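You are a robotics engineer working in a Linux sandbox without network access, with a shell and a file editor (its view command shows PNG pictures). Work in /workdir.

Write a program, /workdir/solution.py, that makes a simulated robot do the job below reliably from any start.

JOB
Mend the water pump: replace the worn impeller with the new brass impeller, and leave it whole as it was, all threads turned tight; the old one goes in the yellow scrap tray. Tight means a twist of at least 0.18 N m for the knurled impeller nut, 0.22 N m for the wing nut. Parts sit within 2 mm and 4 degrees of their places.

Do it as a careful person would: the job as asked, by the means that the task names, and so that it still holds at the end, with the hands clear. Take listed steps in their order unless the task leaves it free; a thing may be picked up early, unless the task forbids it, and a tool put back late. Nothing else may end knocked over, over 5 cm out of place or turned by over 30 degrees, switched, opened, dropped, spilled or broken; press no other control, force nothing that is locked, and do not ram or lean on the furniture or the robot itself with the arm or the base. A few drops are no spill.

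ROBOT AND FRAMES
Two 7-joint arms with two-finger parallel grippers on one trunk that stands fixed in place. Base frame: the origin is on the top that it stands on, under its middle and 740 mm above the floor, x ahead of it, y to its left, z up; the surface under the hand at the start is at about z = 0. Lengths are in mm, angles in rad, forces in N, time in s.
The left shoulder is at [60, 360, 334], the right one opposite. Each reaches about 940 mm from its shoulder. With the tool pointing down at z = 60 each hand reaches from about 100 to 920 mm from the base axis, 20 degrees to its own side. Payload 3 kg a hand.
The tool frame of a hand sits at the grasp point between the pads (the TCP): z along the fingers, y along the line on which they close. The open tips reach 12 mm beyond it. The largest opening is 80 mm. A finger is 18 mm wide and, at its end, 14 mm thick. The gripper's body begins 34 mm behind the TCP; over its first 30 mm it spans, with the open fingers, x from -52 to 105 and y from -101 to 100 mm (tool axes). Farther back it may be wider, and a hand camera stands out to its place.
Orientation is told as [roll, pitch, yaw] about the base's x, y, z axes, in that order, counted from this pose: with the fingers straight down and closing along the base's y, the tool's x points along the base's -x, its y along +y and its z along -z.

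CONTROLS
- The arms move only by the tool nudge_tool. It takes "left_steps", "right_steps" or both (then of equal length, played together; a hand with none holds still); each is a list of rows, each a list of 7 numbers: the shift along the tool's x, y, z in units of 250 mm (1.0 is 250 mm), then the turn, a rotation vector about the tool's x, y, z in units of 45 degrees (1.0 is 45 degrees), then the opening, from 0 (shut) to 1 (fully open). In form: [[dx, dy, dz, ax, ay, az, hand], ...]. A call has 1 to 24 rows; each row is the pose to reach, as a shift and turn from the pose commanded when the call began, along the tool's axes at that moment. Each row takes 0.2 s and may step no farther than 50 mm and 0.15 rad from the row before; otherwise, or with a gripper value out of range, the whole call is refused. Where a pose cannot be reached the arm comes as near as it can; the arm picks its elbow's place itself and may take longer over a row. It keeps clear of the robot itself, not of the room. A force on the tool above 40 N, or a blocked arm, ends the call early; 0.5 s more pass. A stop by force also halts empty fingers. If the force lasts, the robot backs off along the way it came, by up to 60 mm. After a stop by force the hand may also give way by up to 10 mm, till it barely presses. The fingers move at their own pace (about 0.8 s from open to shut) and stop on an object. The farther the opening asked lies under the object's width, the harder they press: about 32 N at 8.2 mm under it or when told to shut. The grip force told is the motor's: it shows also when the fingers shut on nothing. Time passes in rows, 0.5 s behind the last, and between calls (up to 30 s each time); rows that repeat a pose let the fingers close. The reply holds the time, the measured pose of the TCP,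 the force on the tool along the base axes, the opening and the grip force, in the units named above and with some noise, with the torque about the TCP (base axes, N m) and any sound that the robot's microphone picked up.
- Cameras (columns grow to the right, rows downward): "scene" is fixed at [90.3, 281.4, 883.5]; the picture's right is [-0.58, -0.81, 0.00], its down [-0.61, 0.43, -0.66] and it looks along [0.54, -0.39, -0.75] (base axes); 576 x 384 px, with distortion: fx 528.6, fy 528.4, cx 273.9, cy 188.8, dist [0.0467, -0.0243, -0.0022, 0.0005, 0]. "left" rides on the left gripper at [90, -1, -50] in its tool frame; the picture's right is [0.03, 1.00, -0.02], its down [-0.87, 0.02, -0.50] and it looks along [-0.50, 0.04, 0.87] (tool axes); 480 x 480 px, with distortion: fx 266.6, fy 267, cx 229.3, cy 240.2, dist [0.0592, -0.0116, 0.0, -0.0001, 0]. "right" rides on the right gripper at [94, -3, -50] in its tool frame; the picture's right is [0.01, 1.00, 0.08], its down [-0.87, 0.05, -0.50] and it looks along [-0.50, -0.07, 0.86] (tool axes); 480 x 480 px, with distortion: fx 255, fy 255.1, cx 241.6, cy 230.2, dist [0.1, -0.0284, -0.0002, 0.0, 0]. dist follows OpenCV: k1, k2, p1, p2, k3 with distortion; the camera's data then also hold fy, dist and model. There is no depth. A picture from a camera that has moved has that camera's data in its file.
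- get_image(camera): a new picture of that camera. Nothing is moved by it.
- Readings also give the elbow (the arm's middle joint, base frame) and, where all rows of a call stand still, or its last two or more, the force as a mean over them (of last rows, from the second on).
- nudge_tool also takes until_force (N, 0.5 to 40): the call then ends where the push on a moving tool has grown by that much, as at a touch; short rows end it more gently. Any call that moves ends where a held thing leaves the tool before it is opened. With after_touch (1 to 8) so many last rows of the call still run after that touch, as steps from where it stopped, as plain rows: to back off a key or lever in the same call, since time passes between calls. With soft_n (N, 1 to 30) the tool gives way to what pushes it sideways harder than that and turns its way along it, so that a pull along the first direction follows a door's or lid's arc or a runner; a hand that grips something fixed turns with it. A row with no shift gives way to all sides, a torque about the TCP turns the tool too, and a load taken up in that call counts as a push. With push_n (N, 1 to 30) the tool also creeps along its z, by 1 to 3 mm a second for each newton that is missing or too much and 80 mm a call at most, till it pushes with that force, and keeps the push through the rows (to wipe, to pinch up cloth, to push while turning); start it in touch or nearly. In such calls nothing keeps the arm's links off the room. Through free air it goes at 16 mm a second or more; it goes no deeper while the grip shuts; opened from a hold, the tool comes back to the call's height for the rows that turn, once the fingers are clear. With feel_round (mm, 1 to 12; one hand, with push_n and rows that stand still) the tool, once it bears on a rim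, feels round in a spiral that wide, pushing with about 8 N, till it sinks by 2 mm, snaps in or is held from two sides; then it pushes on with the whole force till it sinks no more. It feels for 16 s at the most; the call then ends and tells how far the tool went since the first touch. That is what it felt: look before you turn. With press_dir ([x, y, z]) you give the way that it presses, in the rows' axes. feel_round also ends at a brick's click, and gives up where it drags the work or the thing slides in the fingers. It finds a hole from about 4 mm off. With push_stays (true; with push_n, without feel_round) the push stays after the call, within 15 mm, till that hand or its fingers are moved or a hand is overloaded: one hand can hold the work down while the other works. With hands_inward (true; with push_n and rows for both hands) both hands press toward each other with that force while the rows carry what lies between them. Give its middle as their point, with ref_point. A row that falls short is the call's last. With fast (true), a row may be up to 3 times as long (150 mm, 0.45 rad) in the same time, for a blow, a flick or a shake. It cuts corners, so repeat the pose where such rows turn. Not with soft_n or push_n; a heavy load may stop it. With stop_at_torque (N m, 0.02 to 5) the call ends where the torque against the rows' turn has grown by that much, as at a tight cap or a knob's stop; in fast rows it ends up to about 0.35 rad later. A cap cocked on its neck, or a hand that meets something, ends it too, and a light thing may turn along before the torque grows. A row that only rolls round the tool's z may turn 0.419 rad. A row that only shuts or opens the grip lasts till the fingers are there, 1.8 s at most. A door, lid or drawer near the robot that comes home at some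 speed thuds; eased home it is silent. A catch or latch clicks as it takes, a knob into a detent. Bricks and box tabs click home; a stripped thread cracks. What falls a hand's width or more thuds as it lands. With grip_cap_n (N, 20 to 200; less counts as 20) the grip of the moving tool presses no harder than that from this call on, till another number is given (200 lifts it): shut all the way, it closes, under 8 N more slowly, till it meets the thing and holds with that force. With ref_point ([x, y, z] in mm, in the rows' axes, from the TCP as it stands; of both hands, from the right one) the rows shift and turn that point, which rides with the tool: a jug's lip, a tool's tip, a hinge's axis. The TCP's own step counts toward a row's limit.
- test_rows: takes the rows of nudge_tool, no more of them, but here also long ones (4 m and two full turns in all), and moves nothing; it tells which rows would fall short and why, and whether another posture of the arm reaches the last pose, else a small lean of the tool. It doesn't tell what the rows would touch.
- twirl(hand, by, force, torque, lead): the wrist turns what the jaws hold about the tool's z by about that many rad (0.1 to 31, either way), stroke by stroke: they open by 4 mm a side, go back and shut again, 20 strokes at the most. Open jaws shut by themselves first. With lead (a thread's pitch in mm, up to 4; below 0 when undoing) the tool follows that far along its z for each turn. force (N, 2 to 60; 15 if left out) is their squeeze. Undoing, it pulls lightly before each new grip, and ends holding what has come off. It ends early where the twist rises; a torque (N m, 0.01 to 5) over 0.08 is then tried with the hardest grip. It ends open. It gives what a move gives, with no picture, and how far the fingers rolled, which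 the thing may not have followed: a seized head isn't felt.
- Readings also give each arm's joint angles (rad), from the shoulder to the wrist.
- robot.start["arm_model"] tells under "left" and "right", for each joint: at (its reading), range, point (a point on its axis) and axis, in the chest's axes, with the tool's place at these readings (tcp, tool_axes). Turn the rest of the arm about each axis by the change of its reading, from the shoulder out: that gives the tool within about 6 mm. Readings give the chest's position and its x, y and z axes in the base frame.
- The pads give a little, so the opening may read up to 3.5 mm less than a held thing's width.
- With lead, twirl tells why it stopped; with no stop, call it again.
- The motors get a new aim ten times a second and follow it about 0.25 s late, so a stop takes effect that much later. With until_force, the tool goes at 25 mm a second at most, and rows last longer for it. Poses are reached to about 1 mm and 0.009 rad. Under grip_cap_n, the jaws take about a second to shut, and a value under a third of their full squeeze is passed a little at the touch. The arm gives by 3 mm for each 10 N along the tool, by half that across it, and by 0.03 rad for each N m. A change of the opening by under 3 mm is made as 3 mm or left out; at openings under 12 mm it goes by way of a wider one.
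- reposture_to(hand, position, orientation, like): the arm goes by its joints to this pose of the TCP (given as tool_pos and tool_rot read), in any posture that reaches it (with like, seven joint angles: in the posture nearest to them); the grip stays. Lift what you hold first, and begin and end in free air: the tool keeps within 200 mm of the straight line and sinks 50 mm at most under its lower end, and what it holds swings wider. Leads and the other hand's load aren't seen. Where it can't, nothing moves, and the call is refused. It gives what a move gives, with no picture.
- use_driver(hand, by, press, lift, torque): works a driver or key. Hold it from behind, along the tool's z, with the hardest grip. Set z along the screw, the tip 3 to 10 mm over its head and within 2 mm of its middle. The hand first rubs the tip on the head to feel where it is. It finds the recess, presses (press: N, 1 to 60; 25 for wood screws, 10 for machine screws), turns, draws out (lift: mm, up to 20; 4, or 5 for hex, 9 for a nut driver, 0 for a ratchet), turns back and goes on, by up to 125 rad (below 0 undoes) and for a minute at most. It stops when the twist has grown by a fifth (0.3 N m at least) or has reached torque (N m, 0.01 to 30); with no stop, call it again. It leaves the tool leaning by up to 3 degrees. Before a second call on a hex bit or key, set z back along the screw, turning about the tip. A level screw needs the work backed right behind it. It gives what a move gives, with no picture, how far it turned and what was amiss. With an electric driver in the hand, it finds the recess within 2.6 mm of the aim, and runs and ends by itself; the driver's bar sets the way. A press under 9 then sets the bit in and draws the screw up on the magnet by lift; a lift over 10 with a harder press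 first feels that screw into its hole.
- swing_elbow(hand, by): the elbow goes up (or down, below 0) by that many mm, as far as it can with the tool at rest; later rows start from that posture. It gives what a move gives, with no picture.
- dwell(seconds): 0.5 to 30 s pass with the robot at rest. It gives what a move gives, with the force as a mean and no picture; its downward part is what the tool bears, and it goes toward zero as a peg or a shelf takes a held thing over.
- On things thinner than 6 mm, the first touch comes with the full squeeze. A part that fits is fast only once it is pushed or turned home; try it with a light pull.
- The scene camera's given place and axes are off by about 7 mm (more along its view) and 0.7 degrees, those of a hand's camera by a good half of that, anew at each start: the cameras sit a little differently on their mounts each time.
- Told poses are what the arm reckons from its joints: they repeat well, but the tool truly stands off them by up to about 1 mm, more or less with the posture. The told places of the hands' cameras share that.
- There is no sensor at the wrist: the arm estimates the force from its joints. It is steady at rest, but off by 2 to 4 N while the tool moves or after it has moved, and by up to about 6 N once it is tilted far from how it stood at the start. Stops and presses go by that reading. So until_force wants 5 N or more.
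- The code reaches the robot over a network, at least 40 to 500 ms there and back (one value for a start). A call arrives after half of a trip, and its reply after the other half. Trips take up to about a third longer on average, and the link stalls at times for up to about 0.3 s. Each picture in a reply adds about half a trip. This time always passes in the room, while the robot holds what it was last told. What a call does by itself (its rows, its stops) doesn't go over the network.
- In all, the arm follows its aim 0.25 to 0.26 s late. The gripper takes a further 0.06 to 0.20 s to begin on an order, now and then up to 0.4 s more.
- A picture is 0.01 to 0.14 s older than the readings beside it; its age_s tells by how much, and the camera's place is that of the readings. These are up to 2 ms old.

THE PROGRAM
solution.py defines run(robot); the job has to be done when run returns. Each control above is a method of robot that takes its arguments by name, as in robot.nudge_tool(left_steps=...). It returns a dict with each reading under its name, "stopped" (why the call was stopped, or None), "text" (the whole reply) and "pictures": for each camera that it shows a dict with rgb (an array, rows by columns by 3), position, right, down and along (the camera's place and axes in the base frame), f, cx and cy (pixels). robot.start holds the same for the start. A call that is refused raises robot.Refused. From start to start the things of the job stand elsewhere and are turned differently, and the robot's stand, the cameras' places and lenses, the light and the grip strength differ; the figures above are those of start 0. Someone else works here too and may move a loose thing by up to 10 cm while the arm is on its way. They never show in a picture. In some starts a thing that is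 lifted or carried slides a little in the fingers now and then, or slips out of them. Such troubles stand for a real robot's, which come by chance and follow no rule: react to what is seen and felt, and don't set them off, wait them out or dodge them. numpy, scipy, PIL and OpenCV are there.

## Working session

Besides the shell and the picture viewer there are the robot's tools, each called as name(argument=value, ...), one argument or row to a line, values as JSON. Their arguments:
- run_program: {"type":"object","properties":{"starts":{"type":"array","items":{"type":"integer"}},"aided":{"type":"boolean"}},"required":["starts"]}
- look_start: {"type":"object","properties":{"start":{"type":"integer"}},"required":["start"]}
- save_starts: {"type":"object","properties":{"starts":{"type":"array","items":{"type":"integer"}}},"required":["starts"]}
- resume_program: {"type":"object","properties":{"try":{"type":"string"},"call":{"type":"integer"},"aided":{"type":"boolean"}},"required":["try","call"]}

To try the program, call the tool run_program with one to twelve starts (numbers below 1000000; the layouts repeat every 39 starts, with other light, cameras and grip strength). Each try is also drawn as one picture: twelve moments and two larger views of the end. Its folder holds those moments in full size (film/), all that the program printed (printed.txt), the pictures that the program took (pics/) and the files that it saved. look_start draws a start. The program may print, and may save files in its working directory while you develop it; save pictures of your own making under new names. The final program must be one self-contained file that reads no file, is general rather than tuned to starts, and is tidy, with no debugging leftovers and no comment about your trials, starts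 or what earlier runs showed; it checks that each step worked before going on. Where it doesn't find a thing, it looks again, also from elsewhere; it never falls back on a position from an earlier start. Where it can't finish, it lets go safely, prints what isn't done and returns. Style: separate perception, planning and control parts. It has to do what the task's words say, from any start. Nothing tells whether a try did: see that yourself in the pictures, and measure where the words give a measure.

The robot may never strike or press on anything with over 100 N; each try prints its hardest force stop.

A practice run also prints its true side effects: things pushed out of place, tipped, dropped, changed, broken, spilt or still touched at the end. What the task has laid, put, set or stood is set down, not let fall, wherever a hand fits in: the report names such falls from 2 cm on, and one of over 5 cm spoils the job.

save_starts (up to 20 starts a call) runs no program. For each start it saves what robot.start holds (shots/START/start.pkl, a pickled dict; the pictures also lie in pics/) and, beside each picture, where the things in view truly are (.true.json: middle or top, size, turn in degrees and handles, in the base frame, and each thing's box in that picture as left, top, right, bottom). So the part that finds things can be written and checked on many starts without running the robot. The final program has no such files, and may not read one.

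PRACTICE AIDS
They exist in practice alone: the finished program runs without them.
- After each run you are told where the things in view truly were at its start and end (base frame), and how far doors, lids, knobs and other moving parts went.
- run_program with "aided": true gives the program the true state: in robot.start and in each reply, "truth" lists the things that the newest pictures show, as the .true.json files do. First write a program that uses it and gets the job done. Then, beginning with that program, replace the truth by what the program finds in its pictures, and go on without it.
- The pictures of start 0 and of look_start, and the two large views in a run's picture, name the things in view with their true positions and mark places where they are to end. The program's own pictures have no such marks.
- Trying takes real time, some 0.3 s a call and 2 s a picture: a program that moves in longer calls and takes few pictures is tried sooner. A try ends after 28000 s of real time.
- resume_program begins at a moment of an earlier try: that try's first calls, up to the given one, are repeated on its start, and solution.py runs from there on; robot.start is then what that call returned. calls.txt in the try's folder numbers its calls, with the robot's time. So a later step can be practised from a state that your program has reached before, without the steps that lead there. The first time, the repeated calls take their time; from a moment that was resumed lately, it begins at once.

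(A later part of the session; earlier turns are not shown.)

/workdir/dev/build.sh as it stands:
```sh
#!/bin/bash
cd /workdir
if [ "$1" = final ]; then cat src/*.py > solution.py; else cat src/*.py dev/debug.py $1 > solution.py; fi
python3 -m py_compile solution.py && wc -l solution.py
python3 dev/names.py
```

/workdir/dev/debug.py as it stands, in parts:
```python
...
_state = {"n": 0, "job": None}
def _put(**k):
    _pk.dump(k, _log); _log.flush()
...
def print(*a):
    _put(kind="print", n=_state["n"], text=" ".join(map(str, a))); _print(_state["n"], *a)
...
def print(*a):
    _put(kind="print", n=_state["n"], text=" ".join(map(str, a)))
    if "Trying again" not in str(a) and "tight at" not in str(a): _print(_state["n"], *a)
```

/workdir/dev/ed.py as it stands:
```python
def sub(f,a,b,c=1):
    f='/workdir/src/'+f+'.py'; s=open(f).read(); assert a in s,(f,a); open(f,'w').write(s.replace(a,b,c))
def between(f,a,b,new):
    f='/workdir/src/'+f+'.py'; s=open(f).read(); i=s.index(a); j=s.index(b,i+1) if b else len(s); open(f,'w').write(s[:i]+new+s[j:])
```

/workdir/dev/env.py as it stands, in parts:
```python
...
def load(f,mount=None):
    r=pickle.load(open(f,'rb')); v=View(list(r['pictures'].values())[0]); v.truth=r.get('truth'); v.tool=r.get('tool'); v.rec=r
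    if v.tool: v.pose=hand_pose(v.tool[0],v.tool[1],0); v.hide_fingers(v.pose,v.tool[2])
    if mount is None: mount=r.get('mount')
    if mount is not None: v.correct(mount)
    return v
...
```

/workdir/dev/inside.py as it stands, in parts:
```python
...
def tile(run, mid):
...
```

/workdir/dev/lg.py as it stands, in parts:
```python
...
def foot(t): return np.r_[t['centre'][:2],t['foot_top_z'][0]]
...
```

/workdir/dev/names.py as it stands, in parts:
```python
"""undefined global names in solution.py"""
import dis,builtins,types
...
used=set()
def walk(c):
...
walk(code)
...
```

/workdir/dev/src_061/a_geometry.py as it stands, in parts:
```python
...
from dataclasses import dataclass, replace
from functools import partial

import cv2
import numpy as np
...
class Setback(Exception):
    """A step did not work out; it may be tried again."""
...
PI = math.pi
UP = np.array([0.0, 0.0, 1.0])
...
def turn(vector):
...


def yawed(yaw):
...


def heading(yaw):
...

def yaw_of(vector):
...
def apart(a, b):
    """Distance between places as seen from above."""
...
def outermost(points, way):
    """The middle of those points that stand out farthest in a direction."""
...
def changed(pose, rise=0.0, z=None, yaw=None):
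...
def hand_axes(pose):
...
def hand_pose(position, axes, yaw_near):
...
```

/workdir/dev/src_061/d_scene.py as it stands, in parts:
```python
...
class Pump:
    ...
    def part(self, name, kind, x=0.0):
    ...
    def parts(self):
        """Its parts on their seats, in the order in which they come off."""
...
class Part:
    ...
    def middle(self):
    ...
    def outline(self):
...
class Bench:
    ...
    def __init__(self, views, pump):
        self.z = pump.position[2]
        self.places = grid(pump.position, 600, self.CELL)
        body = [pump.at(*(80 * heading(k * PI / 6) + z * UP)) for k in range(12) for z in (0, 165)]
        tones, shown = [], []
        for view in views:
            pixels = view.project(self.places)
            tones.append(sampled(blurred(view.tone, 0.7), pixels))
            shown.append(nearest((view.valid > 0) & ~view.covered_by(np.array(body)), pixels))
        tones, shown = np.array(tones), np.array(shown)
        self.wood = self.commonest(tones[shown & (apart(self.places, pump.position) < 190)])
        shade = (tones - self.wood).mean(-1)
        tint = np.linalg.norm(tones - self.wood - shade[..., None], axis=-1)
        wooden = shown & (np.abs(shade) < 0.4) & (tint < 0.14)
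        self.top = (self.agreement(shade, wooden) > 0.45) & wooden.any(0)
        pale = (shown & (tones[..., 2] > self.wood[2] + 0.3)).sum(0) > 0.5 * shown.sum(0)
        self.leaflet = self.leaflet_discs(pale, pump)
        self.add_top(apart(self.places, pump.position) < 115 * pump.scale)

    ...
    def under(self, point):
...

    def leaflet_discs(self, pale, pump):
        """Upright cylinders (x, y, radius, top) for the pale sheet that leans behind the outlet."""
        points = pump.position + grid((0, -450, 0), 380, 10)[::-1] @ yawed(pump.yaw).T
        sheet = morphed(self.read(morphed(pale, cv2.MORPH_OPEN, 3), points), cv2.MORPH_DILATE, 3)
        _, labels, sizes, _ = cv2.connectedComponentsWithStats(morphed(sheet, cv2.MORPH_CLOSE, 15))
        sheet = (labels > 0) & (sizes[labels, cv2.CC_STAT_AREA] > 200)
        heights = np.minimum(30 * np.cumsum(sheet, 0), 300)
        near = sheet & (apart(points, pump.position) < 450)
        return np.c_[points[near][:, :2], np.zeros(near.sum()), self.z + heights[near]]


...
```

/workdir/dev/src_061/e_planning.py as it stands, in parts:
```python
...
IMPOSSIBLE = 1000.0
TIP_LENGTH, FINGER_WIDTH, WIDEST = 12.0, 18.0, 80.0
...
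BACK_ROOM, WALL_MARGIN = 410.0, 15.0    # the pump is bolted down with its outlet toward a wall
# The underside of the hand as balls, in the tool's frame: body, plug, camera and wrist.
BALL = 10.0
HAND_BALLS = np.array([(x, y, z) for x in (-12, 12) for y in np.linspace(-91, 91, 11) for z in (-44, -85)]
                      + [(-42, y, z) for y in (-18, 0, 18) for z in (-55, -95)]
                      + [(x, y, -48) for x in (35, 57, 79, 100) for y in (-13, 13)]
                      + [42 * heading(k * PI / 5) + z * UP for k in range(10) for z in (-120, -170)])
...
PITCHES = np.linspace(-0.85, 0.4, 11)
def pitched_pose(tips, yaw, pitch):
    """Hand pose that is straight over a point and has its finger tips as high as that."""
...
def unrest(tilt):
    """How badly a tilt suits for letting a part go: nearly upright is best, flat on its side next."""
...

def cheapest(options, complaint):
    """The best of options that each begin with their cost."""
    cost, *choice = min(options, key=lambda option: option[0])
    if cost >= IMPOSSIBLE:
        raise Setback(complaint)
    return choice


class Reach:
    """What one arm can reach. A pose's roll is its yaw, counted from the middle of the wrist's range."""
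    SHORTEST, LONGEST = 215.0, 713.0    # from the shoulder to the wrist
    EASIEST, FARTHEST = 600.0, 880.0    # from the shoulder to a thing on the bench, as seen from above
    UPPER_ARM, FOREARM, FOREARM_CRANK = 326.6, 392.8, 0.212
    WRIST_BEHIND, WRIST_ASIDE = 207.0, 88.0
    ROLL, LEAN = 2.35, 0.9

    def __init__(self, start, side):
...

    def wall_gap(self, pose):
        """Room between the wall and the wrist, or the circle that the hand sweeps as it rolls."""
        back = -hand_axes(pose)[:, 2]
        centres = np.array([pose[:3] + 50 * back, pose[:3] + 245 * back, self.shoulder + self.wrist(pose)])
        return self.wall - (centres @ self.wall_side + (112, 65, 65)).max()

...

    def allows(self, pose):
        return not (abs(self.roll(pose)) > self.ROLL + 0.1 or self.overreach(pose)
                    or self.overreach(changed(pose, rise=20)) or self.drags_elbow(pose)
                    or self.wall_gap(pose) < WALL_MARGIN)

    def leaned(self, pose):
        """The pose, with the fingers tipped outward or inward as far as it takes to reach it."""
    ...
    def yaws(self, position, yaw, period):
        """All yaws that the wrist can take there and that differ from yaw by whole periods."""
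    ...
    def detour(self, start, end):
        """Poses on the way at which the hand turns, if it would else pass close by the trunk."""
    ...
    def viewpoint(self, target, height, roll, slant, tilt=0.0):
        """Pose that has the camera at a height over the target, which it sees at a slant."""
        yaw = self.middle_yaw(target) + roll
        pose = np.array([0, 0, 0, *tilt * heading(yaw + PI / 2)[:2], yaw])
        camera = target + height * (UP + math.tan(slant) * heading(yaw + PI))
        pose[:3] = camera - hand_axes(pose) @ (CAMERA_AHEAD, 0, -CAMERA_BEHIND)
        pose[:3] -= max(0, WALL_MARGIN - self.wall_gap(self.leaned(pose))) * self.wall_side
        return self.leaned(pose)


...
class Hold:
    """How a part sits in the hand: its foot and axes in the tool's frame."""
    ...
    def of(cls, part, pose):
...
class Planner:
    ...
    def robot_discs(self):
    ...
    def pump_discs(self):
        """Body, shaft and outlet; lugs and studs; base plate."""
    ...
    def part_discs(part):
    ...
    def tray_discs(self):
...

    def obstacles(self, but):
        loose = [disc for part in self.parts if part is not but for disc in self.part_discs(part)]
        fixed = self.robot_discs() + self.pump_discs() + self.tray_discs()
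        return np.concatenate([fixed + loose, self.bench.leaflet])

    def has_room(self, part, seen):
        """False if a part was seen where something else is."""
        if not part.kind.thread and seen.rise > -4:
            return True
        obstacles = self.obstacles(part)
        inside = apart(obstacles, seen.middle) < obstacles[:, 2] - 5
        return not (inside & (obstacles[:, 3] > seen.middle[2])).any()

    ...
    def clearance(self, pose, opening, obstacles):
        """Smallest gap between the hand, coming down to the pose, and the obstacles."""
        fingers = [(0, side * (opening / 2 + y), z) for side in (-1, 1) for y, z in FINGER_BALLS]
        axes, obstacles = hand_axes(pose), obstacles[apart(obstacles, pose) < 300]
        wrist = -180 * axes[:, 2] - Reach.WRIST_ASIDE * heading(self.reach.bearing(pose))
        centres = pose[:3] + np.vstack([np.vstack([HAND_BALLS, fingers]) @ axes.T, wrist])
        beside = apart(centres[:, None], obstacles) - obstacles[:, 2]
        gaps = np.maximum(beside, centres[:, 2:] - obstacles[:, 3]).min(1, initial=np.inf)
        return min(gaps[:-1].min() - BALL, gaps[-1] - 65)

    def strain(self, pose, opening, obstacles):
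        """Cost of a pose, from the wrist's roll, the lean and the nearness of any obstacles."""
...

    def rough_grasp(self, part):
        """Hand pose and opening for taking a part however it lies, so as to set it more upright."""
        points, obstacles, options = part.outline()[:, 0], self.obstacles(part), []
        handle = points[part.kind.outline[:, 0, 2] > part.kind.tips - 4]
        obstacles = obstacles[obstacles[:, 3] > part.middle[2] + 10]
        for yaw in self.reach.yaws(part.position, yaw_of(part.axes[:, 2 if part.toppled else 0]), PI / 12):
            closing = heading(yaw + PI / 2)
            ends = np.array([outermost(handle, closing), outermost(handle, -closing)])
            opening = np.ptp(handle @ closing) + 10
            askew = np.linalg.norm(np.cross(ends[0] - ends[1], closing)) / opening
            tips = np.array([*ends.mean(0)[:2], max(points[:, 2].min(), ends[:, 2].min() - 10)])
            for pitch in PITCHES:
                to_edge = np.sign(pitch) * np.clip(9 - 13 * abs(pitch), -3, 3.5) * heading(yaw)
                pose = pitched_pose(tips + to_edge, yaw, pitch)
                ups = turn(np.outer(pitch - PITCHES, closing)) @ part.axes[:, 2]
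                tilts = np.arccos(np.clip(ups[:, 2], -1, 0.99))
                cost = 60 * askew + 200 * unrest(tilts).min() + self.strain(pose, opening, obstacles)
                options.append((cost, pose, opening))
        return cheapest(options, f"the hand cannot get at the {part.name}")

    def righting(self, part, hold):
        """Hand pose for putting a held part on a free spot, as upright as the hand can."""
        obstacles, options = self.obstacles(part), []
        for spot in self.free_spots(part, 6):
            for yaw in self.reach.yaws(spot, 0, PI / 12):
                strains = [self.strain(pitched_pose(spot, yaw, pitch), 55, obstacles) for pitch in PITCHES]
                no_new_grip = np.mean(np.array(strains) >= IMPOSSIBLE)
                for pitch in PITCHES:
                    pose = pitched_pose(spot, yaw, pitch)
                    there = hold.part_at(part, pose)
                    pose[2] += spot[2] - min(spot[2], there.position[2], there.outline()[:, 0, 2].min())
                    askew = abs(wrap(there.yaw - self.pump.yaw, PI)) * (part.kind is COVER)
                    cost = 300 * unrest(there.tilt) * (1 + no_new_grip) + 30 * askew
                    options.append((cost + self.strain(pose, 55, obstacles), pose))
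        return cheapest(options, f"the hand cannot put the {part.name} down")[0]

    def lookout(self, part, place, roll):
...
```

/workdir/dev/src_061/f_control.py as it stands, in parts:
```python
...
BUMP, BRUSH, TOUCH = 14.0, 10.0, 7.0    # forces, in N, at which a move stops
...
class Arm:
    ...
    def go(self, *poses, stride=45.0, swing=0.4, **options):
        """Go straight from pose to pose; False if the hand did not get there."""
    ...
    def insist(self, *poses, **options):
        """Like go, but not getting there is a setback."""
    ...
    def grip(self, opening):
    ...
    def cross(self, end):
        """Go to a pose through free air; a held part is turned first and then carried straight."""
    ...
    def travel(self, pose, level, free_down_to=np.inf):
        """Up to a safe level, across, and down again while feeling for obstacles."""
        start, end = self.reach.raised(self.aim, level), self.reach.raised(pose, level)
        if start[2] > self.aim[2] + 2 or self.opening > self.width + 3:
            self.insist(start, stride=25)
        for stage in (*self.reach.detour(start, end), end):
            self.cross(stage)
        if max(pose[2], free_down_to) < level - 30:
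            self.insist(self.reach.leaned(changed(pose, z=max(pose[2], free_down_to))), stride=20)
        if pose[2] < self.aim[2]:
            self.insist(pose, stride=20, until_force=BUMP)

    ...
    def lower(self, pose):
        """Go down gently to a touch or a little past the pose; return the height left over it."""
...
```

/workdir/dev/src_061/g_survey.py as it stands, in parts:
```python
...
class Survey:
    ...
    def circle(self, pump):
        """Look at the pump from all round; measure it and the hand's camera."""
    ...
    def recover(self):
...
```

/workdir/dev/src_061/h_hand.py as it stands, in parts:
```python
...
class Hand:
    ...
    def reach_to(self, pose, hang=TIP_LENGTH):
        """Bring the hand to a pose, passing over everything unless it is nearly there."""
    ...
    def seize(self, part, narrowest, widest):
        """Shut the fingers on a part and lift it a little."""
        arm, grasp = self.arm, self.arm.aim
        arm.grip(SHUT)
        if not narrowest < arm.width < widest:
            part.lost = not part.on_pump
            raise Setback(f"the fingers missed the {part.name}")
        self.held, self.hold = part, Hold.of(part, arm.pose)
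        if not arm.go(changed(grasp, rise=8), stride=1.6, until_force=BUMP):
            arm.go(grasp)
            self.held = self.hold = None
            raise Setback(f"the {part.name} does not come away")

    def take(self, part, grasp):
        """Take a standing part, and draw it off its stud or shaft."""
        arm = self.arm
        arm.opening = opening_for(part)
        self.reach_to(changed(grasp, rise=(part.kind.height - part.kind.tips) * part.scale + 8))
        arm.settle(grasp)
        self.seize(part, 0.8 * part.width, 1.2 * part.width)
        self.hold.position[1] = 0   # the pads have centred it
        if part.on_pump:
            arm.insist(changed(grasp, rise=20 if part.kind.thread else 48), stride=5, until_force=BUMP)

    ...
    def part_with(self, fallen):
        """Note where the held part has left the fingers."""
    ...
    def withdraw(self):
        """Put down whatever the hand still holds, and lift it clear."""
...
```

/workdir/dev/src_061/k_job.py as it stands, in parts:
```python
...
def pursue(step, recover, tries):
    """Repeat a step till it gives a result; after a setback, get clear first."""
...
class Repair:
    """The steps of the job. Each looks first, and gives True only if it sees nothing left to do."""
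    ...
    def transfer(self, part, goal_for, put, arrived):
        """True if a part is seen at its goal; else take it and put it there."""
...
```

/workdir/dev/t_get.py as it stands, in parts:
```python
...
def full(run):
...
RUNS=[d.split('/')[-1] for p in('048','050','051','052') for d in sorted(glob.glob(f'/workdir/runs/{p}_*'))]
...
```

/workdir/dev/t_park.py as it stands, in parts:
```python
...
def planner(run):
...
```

```bash
cd /workdir/dev; python - <<'E'
from ed import *
P='e_planning'
between(P,'    def wall_gap(','    def allows(','''    def wall_gap(self, pose, rolling=False):
        """Room between the wall and the wrist or the hand, which sweeps a circle if it is rolling."""
        x, y, z = self.wall_side @ hand_axes(pose)
        outward = apart(HAND_BALLS, (0, 0)) * math.hypot(x, y) if rolling else HAND_BALLS[:, :2] @ (x, y)
        hand = max((outward + z * HAND_BALLS[:, 2]).max() + BALL, WRIST_BALL - z * (self.WRIST_BEHIND + 40))
        wrist = (self.shoulder + self.wrist(pose)) @ self.wall_side + WRIST_BALL
        return self.wall - max(pose[:3] @ self.wall_side + hand, wrist)

    def off_wall(self, pose):
        """The pose, shifted as far from the wall as the hand needs for rolling."""
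        lack = max(0, WALL_MARGIN - self.wall_gap(pose, rolling=True))
        return self.leaned(pose - lack * np.r_[self.wall_side, 0, 0, 0]) if lack else pose

    def swings_into_wall(self, joints, aim):
        tools = map(self.tool_at, np.linspace(joints, aim, 13)[1:])
        return any(self.wall_gap(hand_pose(*tool, 0), rolling=True) < 0 for tool in tools)

''')
sub(P,'BALL = 10.0\n','BALL, WRIST_BALL = 10.0, 65.0\n')
sub(P,'gaps[-1] - 65)','gaps[-1] - WRIST_BALL)')
sub(P,'''        pose[:3] -= max(0, WALL_MARGIN - self.wall_gap(self.leaned(pose))) * self.wall_side
        return self.leaned(pose)
''','''        return self.off_wall(self.leaned(pose))
''')
between(P,'    def obstacles(','    def has_room(','''    def leaflet_discs(self, tight):
        """The leaflet with a margin round it or, where room is tight, with its real foot and slope."""
        discs = self.bench.leaflet.copy()
        if tight:
            discs[:, :2] += 10 * self.reach.wall_side[:2]
            discs[:, 3] -= np.interp(discs[:, 3] - self.bench.z, (0, 270, 300), (0, 108, 0))
        return discs

    def obstacles(self, but, tight=False):
        loose = [disc for part in self.parts if part is not but for disc in self.part_discs(part)]
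        fixed = self.robot_discs() + self.pump_discs() + self.tray_discs()
        return np.concatenate([fixed + loose, self.leaflet_discs(tight)])

''')
between(P,'    def rough_grasp(','    def righting(','''    def rough_grasps(self, part):
        """Yield cost, hand pose and opening for ways to take a part however it lies, and to right it."""
        points = part.outline()[:, 0]
        handle = points[part.kind.outline[:, 0, 2] > part.kind.tips - 4]
        for yaw in self.reach.yaws(part.position, yaw_of(part.axes[:, 2 if part.toppled else 0]), PI / 12):
            closing = heading(yaw + PI / 2)
            ends = np.array([outermost(handle, closing), outermost(handle, -closing)])
            opening = np.ptp(handle @ closing) + 10
            askew = np.linalg.norm(np.cross(ends[0] - ends[1], closing)) / opening
            tips = np.array([*ends.mean(0)[:2], max(points[:, 2].min(), ends[:, 2].min() - 10)])
            for pitch in PITCHES:
                to_edge = np.sign(pitch) * np.clip(9 - 13 * abs(pitch), -3, 3.5) * heading(yaw)
                ups = turn(np.outer(pitch - PITCHES, closing)) @ part.axes[:, 2]
                tilts = np.arccos(np.clip(ups[:, 2], -1, 0.99))
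                yield 60 * askew + 200 * unrest(tilts).min(), pitched_pose(tips + to_edge, yaw, pitch), opening

    def sweeping_grasps(self, part):
        """Like rough_grasps, but off the part's middle, so that one finger sweeps it in."""
        for cost, pose, opening in self.rough_grasps(part):
            for x, y in product((-5, 0, 5), np.linspace(-0.5, 0.5, 5) * max(WIDEST - opening, 0)):
                shift = yawed(pose[5]) @ (x, y, 0)
                yield cost / 5 + 2 * abs(x), pose + np.r_[shift, 0, 0, 0], opening + 2 * abs(y)

    def rough_grasp(self, part):
        """Hand pose and opening for taking a part that has toppled or is hemmed in."""
        for tight, grasps in ((False, self.rough_grasps), (True, self.sweeping_grasps)):
            obstacles = self.obstacles(part, tight)
            obstacles = obstacles[obstacles[:, 3] > part.middle[2] + 10]
            choice = cheapest((cost + self.strain(*grasp, obstacles), grasp) for cost, *grasp in grasps(part))
            if choice:
                return choice
        raise Setback(f"the hand cannot get at the {part.name}")

''')
between(P,'def cheapest(','class Reach','''def cheapest(options):
    """The best of the choices in (cost, choice) pairs, or None if all are impossible."""
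    cost, choice = min(options, key=lambda option: option[0])
    return choice if cost < IMPOSSIBLE else None


''')
sub(P,'''        return cheapest(options, f"the hand cannot put the {part.name} down")[0]
''','''        pose = cheapest(options)
        if pose is None:
            raise Setback(f"the hand cannot put the {part.name} down")
        return pose
''')
sub('a_geometry','from functools import partial\n','from functools import partial\nfrom itertools import product\n')
sub('f_control','''        for stage in (*self.reach.detour(start, end), end):
            self.cross(stage)
''','''        first, last = self.reach.off_wall(start), self.reach.off_wall(end)
        if apart(first, start) > 3:
            self.insist(first, stride=25)
        for stage in (*self.reach.detour(first, last), last):
            self.cross(stage)
        if apart(last, end) > 0.5:
            self.insist(end, stride=20, until_force=BUMP)
''')
sub('h_hand','''        self.hold.position[1] = 0   # the pads have centred it
''','')
sub('h_hand','''        self.held, self.hold = part, Hold.of(part, arm.pose)
''','''        self.held, self.hold = part, Hold.of(part, arm.pose)
        self.hold.position[1] = 0   # the pads have centred it
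''')
E
grep -n "cheapest" ../src/*.py; grep -h -A12 '"leaflet"' ../shots/1/pics/*scene*.true.json | head -30 | tr -d '\n ' ; cat > t_get3.py <<'E'
from t_get import *
A=[a for a in pickle.load(open('/tmp/get.pkl','rb')) if not a[-1]]
A+=[('061_start291',1,np.array([573,-314,-6.]),np.radians(-144),np.zeros(3)),('061_start344',0,np.array([472,-369,-8.]),np.radians(7),np.zeros(3))]
def one(a):
    run,i,p,yaw=a[:4]; plan=full(run); part=stage(plan,i); part.position,part.axes=plan.bench.under(p),yawed(yaw); t=time.time()
    try: g,op=plan.rough_grasp(part)
    except Setback: return a,None,time.time()-t
    ob=plan.obstacles(part,True); ob=ob[ob[:,3]>part.middle[2]+10]
    return a,(g,op,plan.clearance(g,op,ob),plan.reach.wall_gap(g)),time.time()-t
if __name__=='__main__':
    with Pool(2) as p: B=p.map(one,A,1)
    pickle.dump(B,open('/tmp/get3.pkl','wb'))
    print(sum(b[1] is None for b in B),'max time',max(b[2] for b in B))
    for a,g,t in B:
        if g is None or a[0][:3]=='061': print(int(a[0][-3:])%39,a[1],a[4][:2].round(),g)
E
time python t_get3.py
```

```text
../src/e_planning.py:44:def cheapest(options):
../src/e_planning.py:374:            choice = cheapest((cost + self.strain(*grasp, obstacles), grasp) for cost, *grasp in grasps(part))
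../src/e_planning.py:393:        pose = cheapest(options)
{"time_s":0.0,"things":[{"name":"newbrassimpeller","centre":[357.0,-73.0,5.0],"size":[92.0,92.0,30.0],"yaw":-156.0,"tilt":0,"foot_top_z":[-10.0,20.0],"box":[265,308,310,351]},{"name":"pumpinletcover","centre":[704.0,-174.0,171.0],"size":[178.0,129.0,53.0],"yaw":-178.0,"tilt":0,"foot_top_z":[145.0,197.0],"box":[228,135,283,181]},{"name":"knurledimpellernut","centre":[704.0,-174.0,173.0],"size":[27.0,27.0,21.0],"yaw":148.0,"tilt":0,"foot_top_z":[162.0,184.0],"box":[250,144,260,149]},{"name":"wingnut","centre":[780.0,-171.0,167.0],"size":[43.0,18.0,22.0],"yaw":-65.0,"tilt":0,"foot_top_z":[156.0,178.0],"box":[234,126,247,139]},{"name":"wingnut","centre":[628.0,-177.0,166.0],"size":[43.0,18.0,22.0],"yaw":-178.0,"tilt":0,"foot_top_z":[155.0,177.0],"box":[266,164,277,179]},{"name":"pan","top":[432.0,-258.0,-6.0],"size":[149.0,149.0],"yaw":167.0},{"name":"yellowscraptray","centre":[432.0,-258.0,6.0],"size":[155.0,155.0,31.0],"yaw":167.0,"tilt":0,"foot_top_z":[-10.0,22.0],"box":[302,228,387,302]},{"name":"leaflet","centre":[704.0,-451.0,114.0],"size":[393.0,180.0,248.0],"yaw":-176.0,"tilt":0,"foot_top_z":[-10.0,238.0],"box":[282,50,434,227]}]}15 max time 8.047029733657837
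13 3 [ -61. -117.] None
13 3 [ -83. -145.] None
13 3 [ -55. -131.] None
18 1 [-107.   -5.] None
25 1 [-108.  -32.] None
29 1 [ -80. -130.] None
30 1 [-107.   -0.] None
32 1 [ -73. -126.] None
32 1 [-120.   -2.] None
32 1 [ -71. -104.] None
34 3 [-199. -190.] None
34 3 [-195. -194.] None
34 3 [-199. -223.] None
1 1 [-109.  -22.] None
1 1 [-106.  -28.] None
18 1 [0. 0.] (array([ 551. , -298.1,    6.1,    0. ,   -0. ,    0.9]), np.float64(80.0), np.float64(6.213032614659024), np.float64(206.4393901982861))
32 0 [0. 0.] (array([ 475.5, -368.6,    3.4,    0. ,   -0.1,    0.1]), np.float64(26.36942695759933), np.float64(8.866926096138538), np.float64(21.319534579099013))
real	3m36.465s
user	6m58.918s
sys	0m1.552s
```

```bash
cd /workdir/dev; python - <<'E'
from ed import *
P='e_planning'
between(P,'    def leaflet_discs(','    def obstacles(','')
sub(P,'self.leaflet_discs(tight)])','self.bench.bare_leaflet if tight else self.bench.leaflet])')
sub(P,'''                yield 60 * askew + 200 * unrest(tilts).min(), pitched_pose(tips + to_edge, yaw, pitch), opening
''','''                cost = 60 * askew + 200 * unrest(tilts).min()
                yield cost, pitched_pose(tips + to_edge, yaw, pitch), opening
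''')
D='d_scene'
sub(D,'''        self.leaflet = self.leaflet_discs(pale, pump)
''','''        self.leaflet = self.leaflet_discs(pale, pump, margin=10, slope=3.0)
        self.bare_leaflet = self.leaflet_discs(pale, pump, margin=0, slope=1.8)
''')
sub(D,'def leaflet_discs(self, pale, pump):','def leaflet_discs(self, pale, pump, margin, slope):')
sub(D,'cv2.MORPH_DILATE, 3)\n        _, labels','cv2.MORPH_DILATE, margin / 5)\n        _, labels')
sub(D,'np.minimum(30 * np.cumsum','np.minimum(10 * slope * np.cumsum')
E
rm /tmp/survey_*.pkl; cat > t_leaf.py <<'E'
from t_get import *
def true_leaf(run):
    for f in glob.glob(f'/workdir/shots/{int(run[-3:])%39}/pics/*.true.json'):
        for t in json.load(open(f))['things']:
            if t['name']=='leaflet': return t
def one(run):
    plan=planner(run); t=true_leaf(run)
    if not t: return
    n=heading(np.radians(t['yaw'])+PI/2); n*=np.sign(n@plan.reach.wall_side); a=np.cross(UP,n); foot=np.array(t['centre'])-n*t['size'][1]/2
    out=[]
    for L in (plan.bench.leaflet,plan.bench.bare_leaflet):
        d=(L[:,:2]-foot[:2])@n[:2]; al=(L[:,:2]-foot[:2])@a[:2]; h=L[:,3]-plan.bench.z; first=(h<=h.min()+1)&(np.abs(al)<t['size'][0]/2-5)
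        out.append(np.percentile(d[first],[0,50,90,100]).round())
    return int(run[-3:])%39,t['size'],*out
if __name__=='__main__':
    with Pool(2) as p:
        for r in p.map(one,RUNS,1):
            if r: print(*r)
E
python t_leaf.py
```

```text
7 [407.0, 187.0, 257.0] [-8. -2.  8. 10.] [ 2.  8. 18. 20.]
9 [402.0, 184.0, 254.0] [-9. -2.  5.  8.] [ 1.  8. 15. 18.]
11 [453.0, 208.0, 286.0] [-7. -0.  5.  6.] [ 3. 10. 15. 16.]
12 [439.0, 201.0, 277.0] [-7. -1.  3.  5.] [ 3.  9. 13. 15.]
13 [452.0, 207.0, 286.0] [-6. -2. -0.  6.] [ 4.  8. 10. 16.]
14 [440.0, 202.0, 278.0] [-82.  -8.   0.   4.] [-82.   2.  10.  14.]
15 [417.0, 191.0, 264.0] [-8. -2.  3.  4.] [ 2.  8. 12. 14.]
16 [452.0, 207.0, 285.0] [-5. -5. 15. 25.] [ 5.  5. 25. 35.]
18 [436.0, 200.0, 275.0] [-1. -1. -0.  0.] [ 9.  9. 10. 10.]
20 [426.0, 195.0, 269.0] [-10.  -3.   1.   2.] [-0.  7. 11. 12.]
21 [454.0, 208.0, 287.0] [-45. -40. -36. -35.] [-45. -40. -36. -35.]
24 [439.0, 202.0, 278.0] [  9.  21. 214. 245.] [ 19.  31. 224. 244.]
25 [404.0, 185.0, 255.0] [-8. -3.  1.  2.] [ 2.  7. 11. 12.]
26 [446.0, 205.0, 282.0] [-5. -4. -3.  6.] [ 5.  6.  7. 16.]
29 [407.0, 186.0, 257.0] [-7. -1.  3. 11.] [  3.   9.  13. 144.]
31 [392.0, 180.0, 248.0] [-62. -38. -20.  -7.] [-57. -34.  -7.   7.]
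32 [444.0, 204.0, 281.0] [-8. -2.  2.  4.] [ 2.  8. 12. 14.]
33 [437.0, 200.0, 276.0] [-7. -2.  2.  4.] [ 3.  8. 12. 14.]
34 [449.0, 206.0, 283.0] [-74. -68. -18.  -3.] [-66.   6.  10.  12.]
35 [453.0, 208.0, 286.0] [-6. -0.  4.  7.] [ 4. 10. 14. 17.]
36 [431.0, 198.0, 272.0] [-6. -3.  3.  7.] [ 4.  7. 13. 17.]
38 [425.0, 195.0, 269.0] [-58. -13.   1. 344.] [-49.   2.  10. 199.]
0 [450.0, 206.0, 284.0] [-7. -1.  2.  4.] [ 3.  9. 12. 14.]
1 [393.0, 180.0, 248.0] [-9. -3.  1.  4.] [ 1.  7. 11. 14.]
2 [397.0, 182.0, 251.0] [-6. -0.  4.  7.] [ 4. 10. 14. 17.]
3 [401.0, 184.0, 253.0] [-69. -49. -19.  -4.] [-60. -39.   6.  10.]
```

```bash
cd /workdir/dev; cat > t_leaf2.py <<'E'
from t_leaf import *
def one(run):
    plan=planner(run); t=true_leaf(run); pump=plan.pump
    if not t: return None
    n=heading(np.radians(t['yaw'])+PI/2); n*=np.sign(n@plan.reach.wall_side); a=np.cross(UP,n); foot=np.array(t['centre'])-n*t['size'][1]/2
    pts=np.array([foot+a*x+n*d for x in np.linspace(-.5,.5,21)*t['size'][0] for d in (30,60,100,150)]); h=np.tile([30,60,100,150],21)*1.43
    L=plan.bench.bare_leaflet
    miss=np.mean([not ((apart(L,p)<15)&(L[:,3]-plan.bench.z>z-15)).any() for p,z in zip(pts,h)])
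    T,S,_=pickle.load(open(f'/tmp/wall_{run}.pkl','rb')); mean=(T.astype(float)*S[...,None]).sum(0)/np.maximum(S.sum(0),1)[...,None]
    im=cv2.resize((np.exp(mean)-25).clip(0,255).astype(np.uint8),None,fx=2,fy=2)
    px=lambda p:tuple(int(v) for v in(((np.r_[p[:2],0]-pump.position)@yawed(pump.yaw))[:2]+600)/2.5)
    for q in L: cv2.circle(im,px(q),1,(255,int(255-(q[3]-plan.bench.z)*.85),0),-1)
    for q in pts: cv2.circle(im,px(q),1,(0,0,255),-1)
    return round(miss,2),run,im[:320]
if __name__=='__main__':
    runs=[d.split('/')[-1] for p in('048','050','051','052','054','055','057','058') for d in sorted(glob.glob(f'/workdir/runs/{p}_*'))]
    with Pool(2) as p: R=sorted([r for r in p.map(one,runs,1) if r],key=lambda r:-r[0])
    print([(float(r[0]),r[1][-3:]) for r in R[:20]],len(R)); I=[r[2] for r in R]
    Image.fromarray(np.vstack([np.hstack(I[i:i+3]) for i in (0,3)])).save('a.png')
E
python t_leaf2.py
```

```text
[(0.43, '219'), (0.13, '269'), (0.06, '276'), (0.05, '275'), (0.04, '268'), (0.04, '272'), (0.02, '224'), (0.02, '233'), (0.02, '236'), (0.02, '280'), (0.01, '202'), (0.01, '207'), (0.01, '237'), (0.01, '241'), (0.0, '204'), (0.0, '206'), (0.0, '208'), (0.0, '209'), (0.0, '210'), (0.0, '211')] 58
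```

View /workdir/dev/a.png

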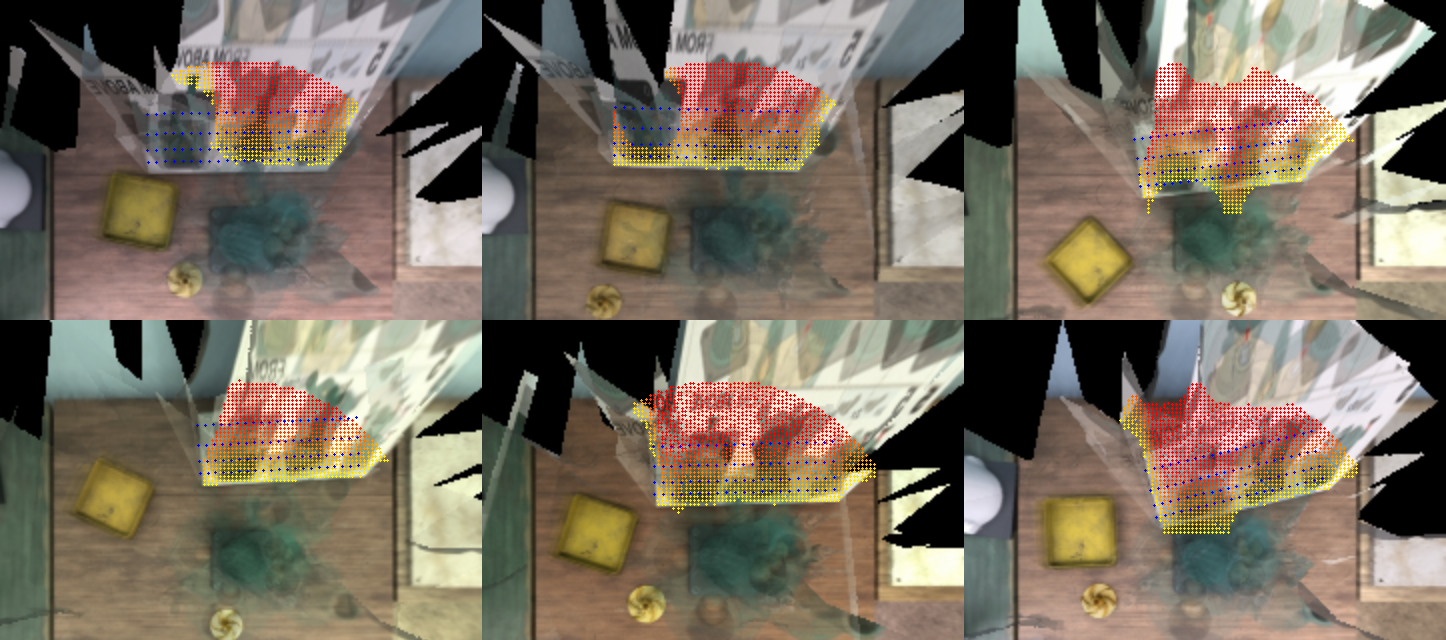

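```bash
cd /workdir/dev; python - <<'E'
import pickle,numpy as np,collections
from t_get import *
B=pickle.load(open('/tmp/get3.pkl','rb')); C=collections.defaultdict(list)
for a,g,t in B:
    if g is not None: C[int(a[0][-3:])%39].append((int(a[1]==3),round(a[2][0]),round(a[2][1])))
rng=np.random.default_rng(0); out={}
for k in (29,1,13,26,18,32,30,14):
    c=C[k]; run=[r for r in RUNS if int(r[-3:])%39==k][0]; p=planner(run).pump.position
    n=7 if k==32 else 4; idx=sorted(set(list(rng.permutation(len(c))[:n-1])+[len(c)-1]))
    out[round(p[0]),round(p[1])]=sorted(c[i] for i in idx)
print(out)
open('x_tight.py','w').write('''
_CASES=%r
def _exp(self):
    arm,plan,hand=self.arm,self.plan,self.hand
    cases=_CASES[min(_CASES,key=lambda k:apart(k,plan.pump.position))]
    steps=self.steps(); done=[]; wings=plan.parts[:2]; knurled=[plan.parts[3]]
    for _,m,part in steps[:2]: pursue(partial(m,part),hand.recover,tries=20)
    for k,x,y in cases:
        if k and plan.parts[3].on_pump:
            for _,m,part in steps[2:4]: pursue(partial(m,part),hand.recover,tries=20)
        pool=knurled if k else wings; target=plan.bench.under((x,y))
        if not pool: continue
        part=min(pool,key=lambda p:apart(p.position,target))
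        if any(apart(o.position,target)<o.kind.radius+40 for o in plan.parts if o is not part and not o.on_pump): print('skip',x,y); continue
        try: g,op=plan.rough_grasp(replace(part,position=target))
        except Setback:
            old=part.position; part.position=target
            try: g,op=plan.rough_grasp(part)
            except Setback: print('no grasp',x,y); continue
            finally: part.position=old
        def _hide(goal):
            c=heading(g[5]+PI/2); off=(target-g[:3])@c
            hand.reach_to(changed(g,rise=30)); arm.lower(changed(g,rise=3)); arm.grip(arm.width+12); done.append(1); hand.part_with(True)
            arm.go(changed(g,rise=30),stride=7)
            if abs(off)>6:
                q=g-np.r_[np.sign(off)*32*c,0,0,0]; arm.grip(4.0)
                if arm.go(changed(q,rise=30),stride=5,until_force=7) and arm.go(changed(q,rise=3),stride=3,until_force=7):
                    for w in np.linspace(16,2*(abs(off)+9),4): arm.grip(w)
                arm.go(changed(q,rise=30),stride=7)
            _put(kind='drop',n=_state['n'],name=part.name,pose=arm.pose,target=target); hand.target=None; hand.recover()
        try:
            done.clear()
            pursue(lambda: done or self.transfer(part,plan.seating,_hide,lambda p:False) or done,hand.recover,tries=3)
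            pursue(partial(self.park,part),hand.recover,tries=8)
            _put(kind='outcome',n=_state['n'],name=part.name,text='ok'); print('ok',k,x,y)
        except GiveUp as e:
            _put(kind='outcome',n=_state['n'],name=part.name,text=str(e)); print('FAIL',k,x,y,e); hand.recover(); hand.withdraw(); pool.remove(part)
        self.seeker.patience=2
Repair.run=_exp
'''%out)
E
./build.sh dev/x_tight.py
```

```text
{(648, -255): [(0, 475, -393), (0, 518, -366), (0, 532, -300), (0, 557, -354)], (704, -173): [(0, 580, -190), (0, 586, -316), (0, 590, -323), (0, 598, -220)], (681, -153): [(1, 479, -310), (1, 568, -290), (1, 570, -194), (1, 588, -299)], (732, -46): [(0, 610, -84), (1, 614, -50), (1, 658, -171)], (646, -198): [(0, 519, -341), (0, 545, -244), (0, 573, -314)], (184, 41): [(0, 180, -133), (0, 273, -47), (0, 472, -379), (0, 472, -369), (1, 352, -182), (1, 379, -229), (1, 389, -224)], (768, 289): [(0, 746, 165), (0, 753, 152)], (614, -258): [(0, 503, -281), (0, 506, -282), (0, 510, -343)]}
2223 solution.py
```

run_program(
  starts=[224,235,208,221,213,227,225,209],
  aided=true,
)

```text
start 224: the program ran to its end; ended at 2287 s after 876 calls; force stops 0; side effects: none; picture: runs/062_start224/film.png
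truly, at the start (base frame, mm): new brass impeller middle [344.0, -108.0, 15.0], turned 149.0 degrees; pump inlet cover middle [648.0, -254.0, 181.0], turned 176.0 degrees; knurled impeller nut middle [648.0, -254.0, 182.0], turned -99.0 degrees; wing nut middle [724.0, -260.0, 176.0], turned 176.0 degrees; wing nut middle [572.0, -249.0, 178.0], turned -146.0 degrees; pan top [363.0, -287.0, 4.0], turned -178.0 degrees
truly, at the end (base frame, mm): new brass impeller middle [344.0, -108.0, 15.0], turned 149.0 degrees; pump inlet cover middle [648.0, -254.0, 181.0], turned 176.0 degrees; knurled impeller nut middle [648.0, -254.0, 182.0], turned -99.0 degrees; wing nut middle [637.0, -92.0, 11.0], turned -85.0 degrees; wing nut middle [727.0, -103.0, 11.0], turned -74.0 degrees; pan top [363.0, -287.0, 4.0], turned -178.0 degrees; yellow scrap tray middle [363.0, -287.0, 16.0], turned -178.0 degrees; leaflet middle [682.0, -521.0, 128.0], turned 171.0 degrees
322 ok 0 475 -393
394 ok 0 518 -366
456 ok 0 532 -300
876 ok 0 557 -354

start 235: the program ran to its end; ended at 2086 s after 757 calls; force stops 0; side effects: none; picture: runs/062_start235/film.png
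truly, at the start (base frame, mm): new brass impeller middle [357.0, -73.0, 5.0], turned -156.0 degrees; pump inlet cover middle [704.0, -174.0, 171.0], turned -178.0 degrees; knurled impeller nut middle [704.0, -174.0, 173.0], turned 148.0 degrees; wing nut middle [780.0, -170.0, 167.0], turned -65.0 degrees; wing nut middle [628.0, -177.0, 166.0], turned -178.0 degrees; pan top [432.0, -258.0, -6.0], turned 167.0 degrees; leaflet middle [704.0, -451.0, 114.0], turned -176.0 degrees; yellow scrap tray middle [432.0, -258.0, 6.0], turned 167.0 degrees
truly, at the end (base frame, mm): new brass impeller middle [357.0, -73.0, 5.0], turned -156.0 degrees; pump inlet cover middle [704.0, -174.0, 171.0], turned -178.0 degrees; knurled impeller nut middle [704.0, -174.0, 173.0], turned 148.0 degrees; wing nut middle [413.0, 6.0, 1.0], turned 12.0 degrees; wing nut middle [652.0, -2.0, 1.0], turned 7.0 degrees; pan top [432.0, -258.0, -6.0], turned 167.0 degrees; yellow scrap tray middle [432.0, -258.0, 6.0], turned 167.0 degrees; leaflet middle [704.0, -451.0, 114.0], turned -176.0 degrees
502 ok 0 580 -190
586 ok 0 586 -316
671 ok 0 590 -323
757 ok 0 598 -220

start 208: the program ran to its end; ended at 1086 s after 501 calls; force stops 0; side effects: none; picture: runs/062_start208/film.png
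truly, at the start (base frame, mm): new brass impeller middle [661.0, 7.0, 6.0], turned -18.0 degrees; pump inlet cover middle [681.0, -153.0, 170.0], turned -178.0 degrees; knurled impeller nut middle [681.0, -153.0, 170.0], turned -178.0 degrees; wing nut middle [757.0, -151.0, 166.0], turned -178.0 degrees; wing nut middle [606.0, -155.0, 167.0], turned 114.0 degrees; pan top [398.0, -169.0, -5.0], turned -165.0 degrees; leaflet middle [606.0, -432.0, 134.0], turned -179.0 degrees
truly, at the end (base frame, mm): new brass impeller middle [661.0, 7.0, 6.0], turned -18.0 degrees; pump inlet cover middle [352.0, -3.0, 17.0], turned -178.0 degrees; knurled impeller nut middle [572.0, -295.0, 1.0], turned 65.0 degrees; wing nut middle [510.0, -93.0, 2.0], turned 16.0 degrees; wing nut middle [542.0, -23.0, 2.0], turned -105.0 degrees; worn impeller middle [681.0, -153.0, 144.0], turned -178.0 degrees; pan top [398.0, -169.0, -5.0], turned -165.0 degrees; leaflet middle [606.0, -432.0, 134.0], turned -179.0 degrees; yellow scrap tray middle [398.0, -169.0, 6.0], turned -165.0 degrees
498 FAIL 1 479 -310 the arm met something

start 221: the program ran to its end; ended at 2076 s after 855 calls; force stops 0; side effects: none; picture: runs/062_start221/film.png
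truly, at the start (base frame, mm): new brass impeller middle [489.0, 51.0, 10.0], turned -109.0 degrees; pump inlet cover middle [732.0, -46.0, 176.0], turned -173.0 degrees; knurled impeller nut middle [732.0, -46.0, 177.0], turned 171.0 degrees; wing nut middle [808.0, -37.0, 174.0], turned 47.0 degrees; wing nut middle [657.0, -54.0, 171.0], turned -173.0 degrees; pan top [426.0, -121.0, -1.0], turned -154.0 degrees; leaflet middle [734.0, -324.0, 136.0], turned -173.0 degrees
truly, at the end (base frame, mm): new brass impeller middle [489.0, 51.0, 10.0], turned -109.0 degrees; pump inlet cover middle [373.0, -306.0, 22.0], turned -173.0 degrees; knurled impeller nut middle [341.0, 35.0, 6.0], turned 8.0 degrees; wing nut middle [534.0, -47.0, 6.0], turned 150.0 degrees; wing nut middle [592.0, 74.0, 6.0], turned 15.0 degrees; worn impeller middle [732.0, -46.0, 150.0], turned -173.0 degrees; pan top [426.0, -121.0, -1.0], turned -154.0 degrees; yellow scrap tray middle [426.0, -121.0, 11.0], turned -154.0 degrees
342 ok 0 610 -84
701 ok 1 614 -50
855 ok 1 658 -171

start 213: the program ran to its end; ended at 1286 s after 546 calls; force stops 0; side effects: none; picture: runs/062_start213/film.png
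truly, at the start (base frame, mm): new brass impeller middle [554.0, -81.0, 7.0], turned 93.0 degrees; pump inlet cover middle [646.0, -198.0, 150.0], turned 178.0 degrees; knurled impeller nut middle [646.0, -198.0, 149.0], turned 178.0 degrees; wing nut middle [712.0, -201.0, 146.0], turned -89.0 degrees; wing nut middle [581.0, -195.0, 147.0], turned -126.0 degrees; pan top [367.0, -218.0, -1.0], turned 173.0 degrees; leaflet middle [551.0, -475.0, 132.0], turned 178.0 degrees
truly, at the end (base frame, mm): new brass impeller middle [554.0, -81.0, 7.0], turned 93.0 degrees; pump inlet cover middle [646.0, -198.0, 150.0], turned 178.0 degrees; wing nut middle [487.0, -29.0, 4.0], turned -173.0 degrees; wing nut middle [707.0, -38.0, 4.0], turned 105.0 degrees; pan top [367.0, -218.0, -1.0], turned 173.0 degrees; yellow scrap tray middle [367.0, -218.0, 11.0], turned 173.0 degrees; leaflet middle [551.0, -475.0, 132.0], turned 178.0 degrees
330 ok 0 519 -341
453 ok 0 545 -244
546 ok 0 573 -314

start 227: the program ran to its end; ended at 1705 s after 789 calls; force stops 0; side effects: none; picture: runs/062_start227/film.png
truly, at the start (base frame, mm): new brass impeller middle [13.0, -146.0, 5.0], turned -71.0 degrees; pump inlet cover middle [183.0, 42.0, 153.0], turned -97.0 degrees; knurled impeller nut middle [183.0, 42.0, 155.0], turned 141.0 degrees; wing nut middle [192.0, 109.0, 150.0], turned -78.0 degrees; wing nut middle [175.0, -25.0, 151.0], turned 14.0 degrees; pan top [242.0, -232.0, -4.0], turned -83.0 degrees; leaflet middle [448.0, 88.0, 132.0], turned -96.0 degrees; yellow scrap tray middle [242.0, -232.0, 7.0], turned -83.0 degrees
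truly, at the end (base frame, mm): new brass impeller middle [13.0, -146.0, 5.0], turned -71.0 degrees; pump inlet cover middle [262.0, 222.0, 15.0], turned -97.0 degrees; knurled impeller nut middle [376.0, -437.0, 1.0], turned 37.0 degrees; wing nut middle [387.0, -280.0, 2.0], turned 19.0 degrees; wing nut middle [385.0, -378.0, 2.0], turned 120.0 degrees; worn impeller middle [183.0, 42.0, 130.0], turned -97.0 degrees; pan top [242.0, -232.0, -4.0], turned -83.0 degrees; yellow scrap tray middle [242.0, -232.0, 7.0], turned -83.0 degrees
297 ok 0 180 -133
390 ok 0 273 -47
471 ok 0 472 -379
553 ok 0 472 -369
789 ok 1 352 -182
789 skip 379 -229
789 skip 389 -224

start 225: the program ran to its end; ended at 1076 s after 421 calls; force stops 0; side effects: none; picture: runs/062_start225/film.png
truly, at the start (base frame, mm): new brass impeller middle [553.0, 308.0, 13.0], turned -23.0 degrees; pump inlet cover middle [768.0, 289.0, 167.0], turned -149.0 degrees; knurled impeller nut middle [768.0, 289.0, 168.0], turned 74.0 degrees; wing nut middle [829.0, 325.0, 164.0], turned 29.0 degrees; wing nut middle [708.0, 252.0, 162.0], turned -149.0 degrees; pan top [531.0, 109.0, 3.0], turned -157.0 degrees; yellow scrap tray middle [531.0, 109.0, 13.0], turned -157.0 degrees
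truly, at the end (base frame, mm): new brass impeller middle [553.0, 308.0, 13.0], turned -23.0 degrees; pump inlet cover middle [768.0, 289.0, 167.0], turned -149.0 degrees; knurled impeller nut middle [768.0, 289.0, 168.0], turned 74.0 degrees; wing nut middle [427.0, 261.0, 9.0], turned 112.0 degrees; wing nut middle [779.0, 468.0, 9.0], turned -29.0 degrees; pan top [531.0, 109.0, 3.0], turned -157.0 degrees; yellow scrap tray middle [531.0, 109.0, 13.0], turned -157.0 degrees
334 ok 0 746 165
421 ok 0 753 152

start 209: the program ran to its end; ended at 801 s after 301 calls; force stops 0; side effects: none; picture: runs/062_start209/film.png
truly, at the start (base frame, mm): new brass impeller middle [513.0, -112.0, 13.0], turned 175.0 degrees; pump inlet cover middle [614.0, -258.0, 177.0], turned 178.0 degrees; knurled impeller nut middle [614.0, -258.0, 179.0], turned 164.0 degrees; wing nut middle [689.0, -261.0, 173.0], turned 178.0 degrees; wing nut middle [539.0, -255.0, 173.0], turned 178.0 degrees; pan top [334.0, -190.0, 2.0], turned 165.0 degrees; leaflet middle [663.0, -516.0, 137.0], turned -180.0 degrees
truly, at the end (base frame, mm): new brass impeller middle [513.0, -112.0, 13.0], turned 175.0 degrees; pump inlet cover middle [614.0, -258.0, 177.0], turned 178.0 degrees; knurled impeller nut middle [614.0, -258.0, 179.0], turned 164.0 degrees; wing nut middle [674.0, -97.0, 9.0], turned -36.0 degrees; wing nut middle [745.0, -138.0, 9.0], turned 98.0 degrees; yellow scrap tray middle [334.0, -190.0, 14.0], turned 165.0 degrees; leaflet middle [663.0, -516.0, 137.0], turned -180.0 degrees
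220 no grasp 503 -281
220 no grasp 506 -282
301 ok 0 510 -343
```

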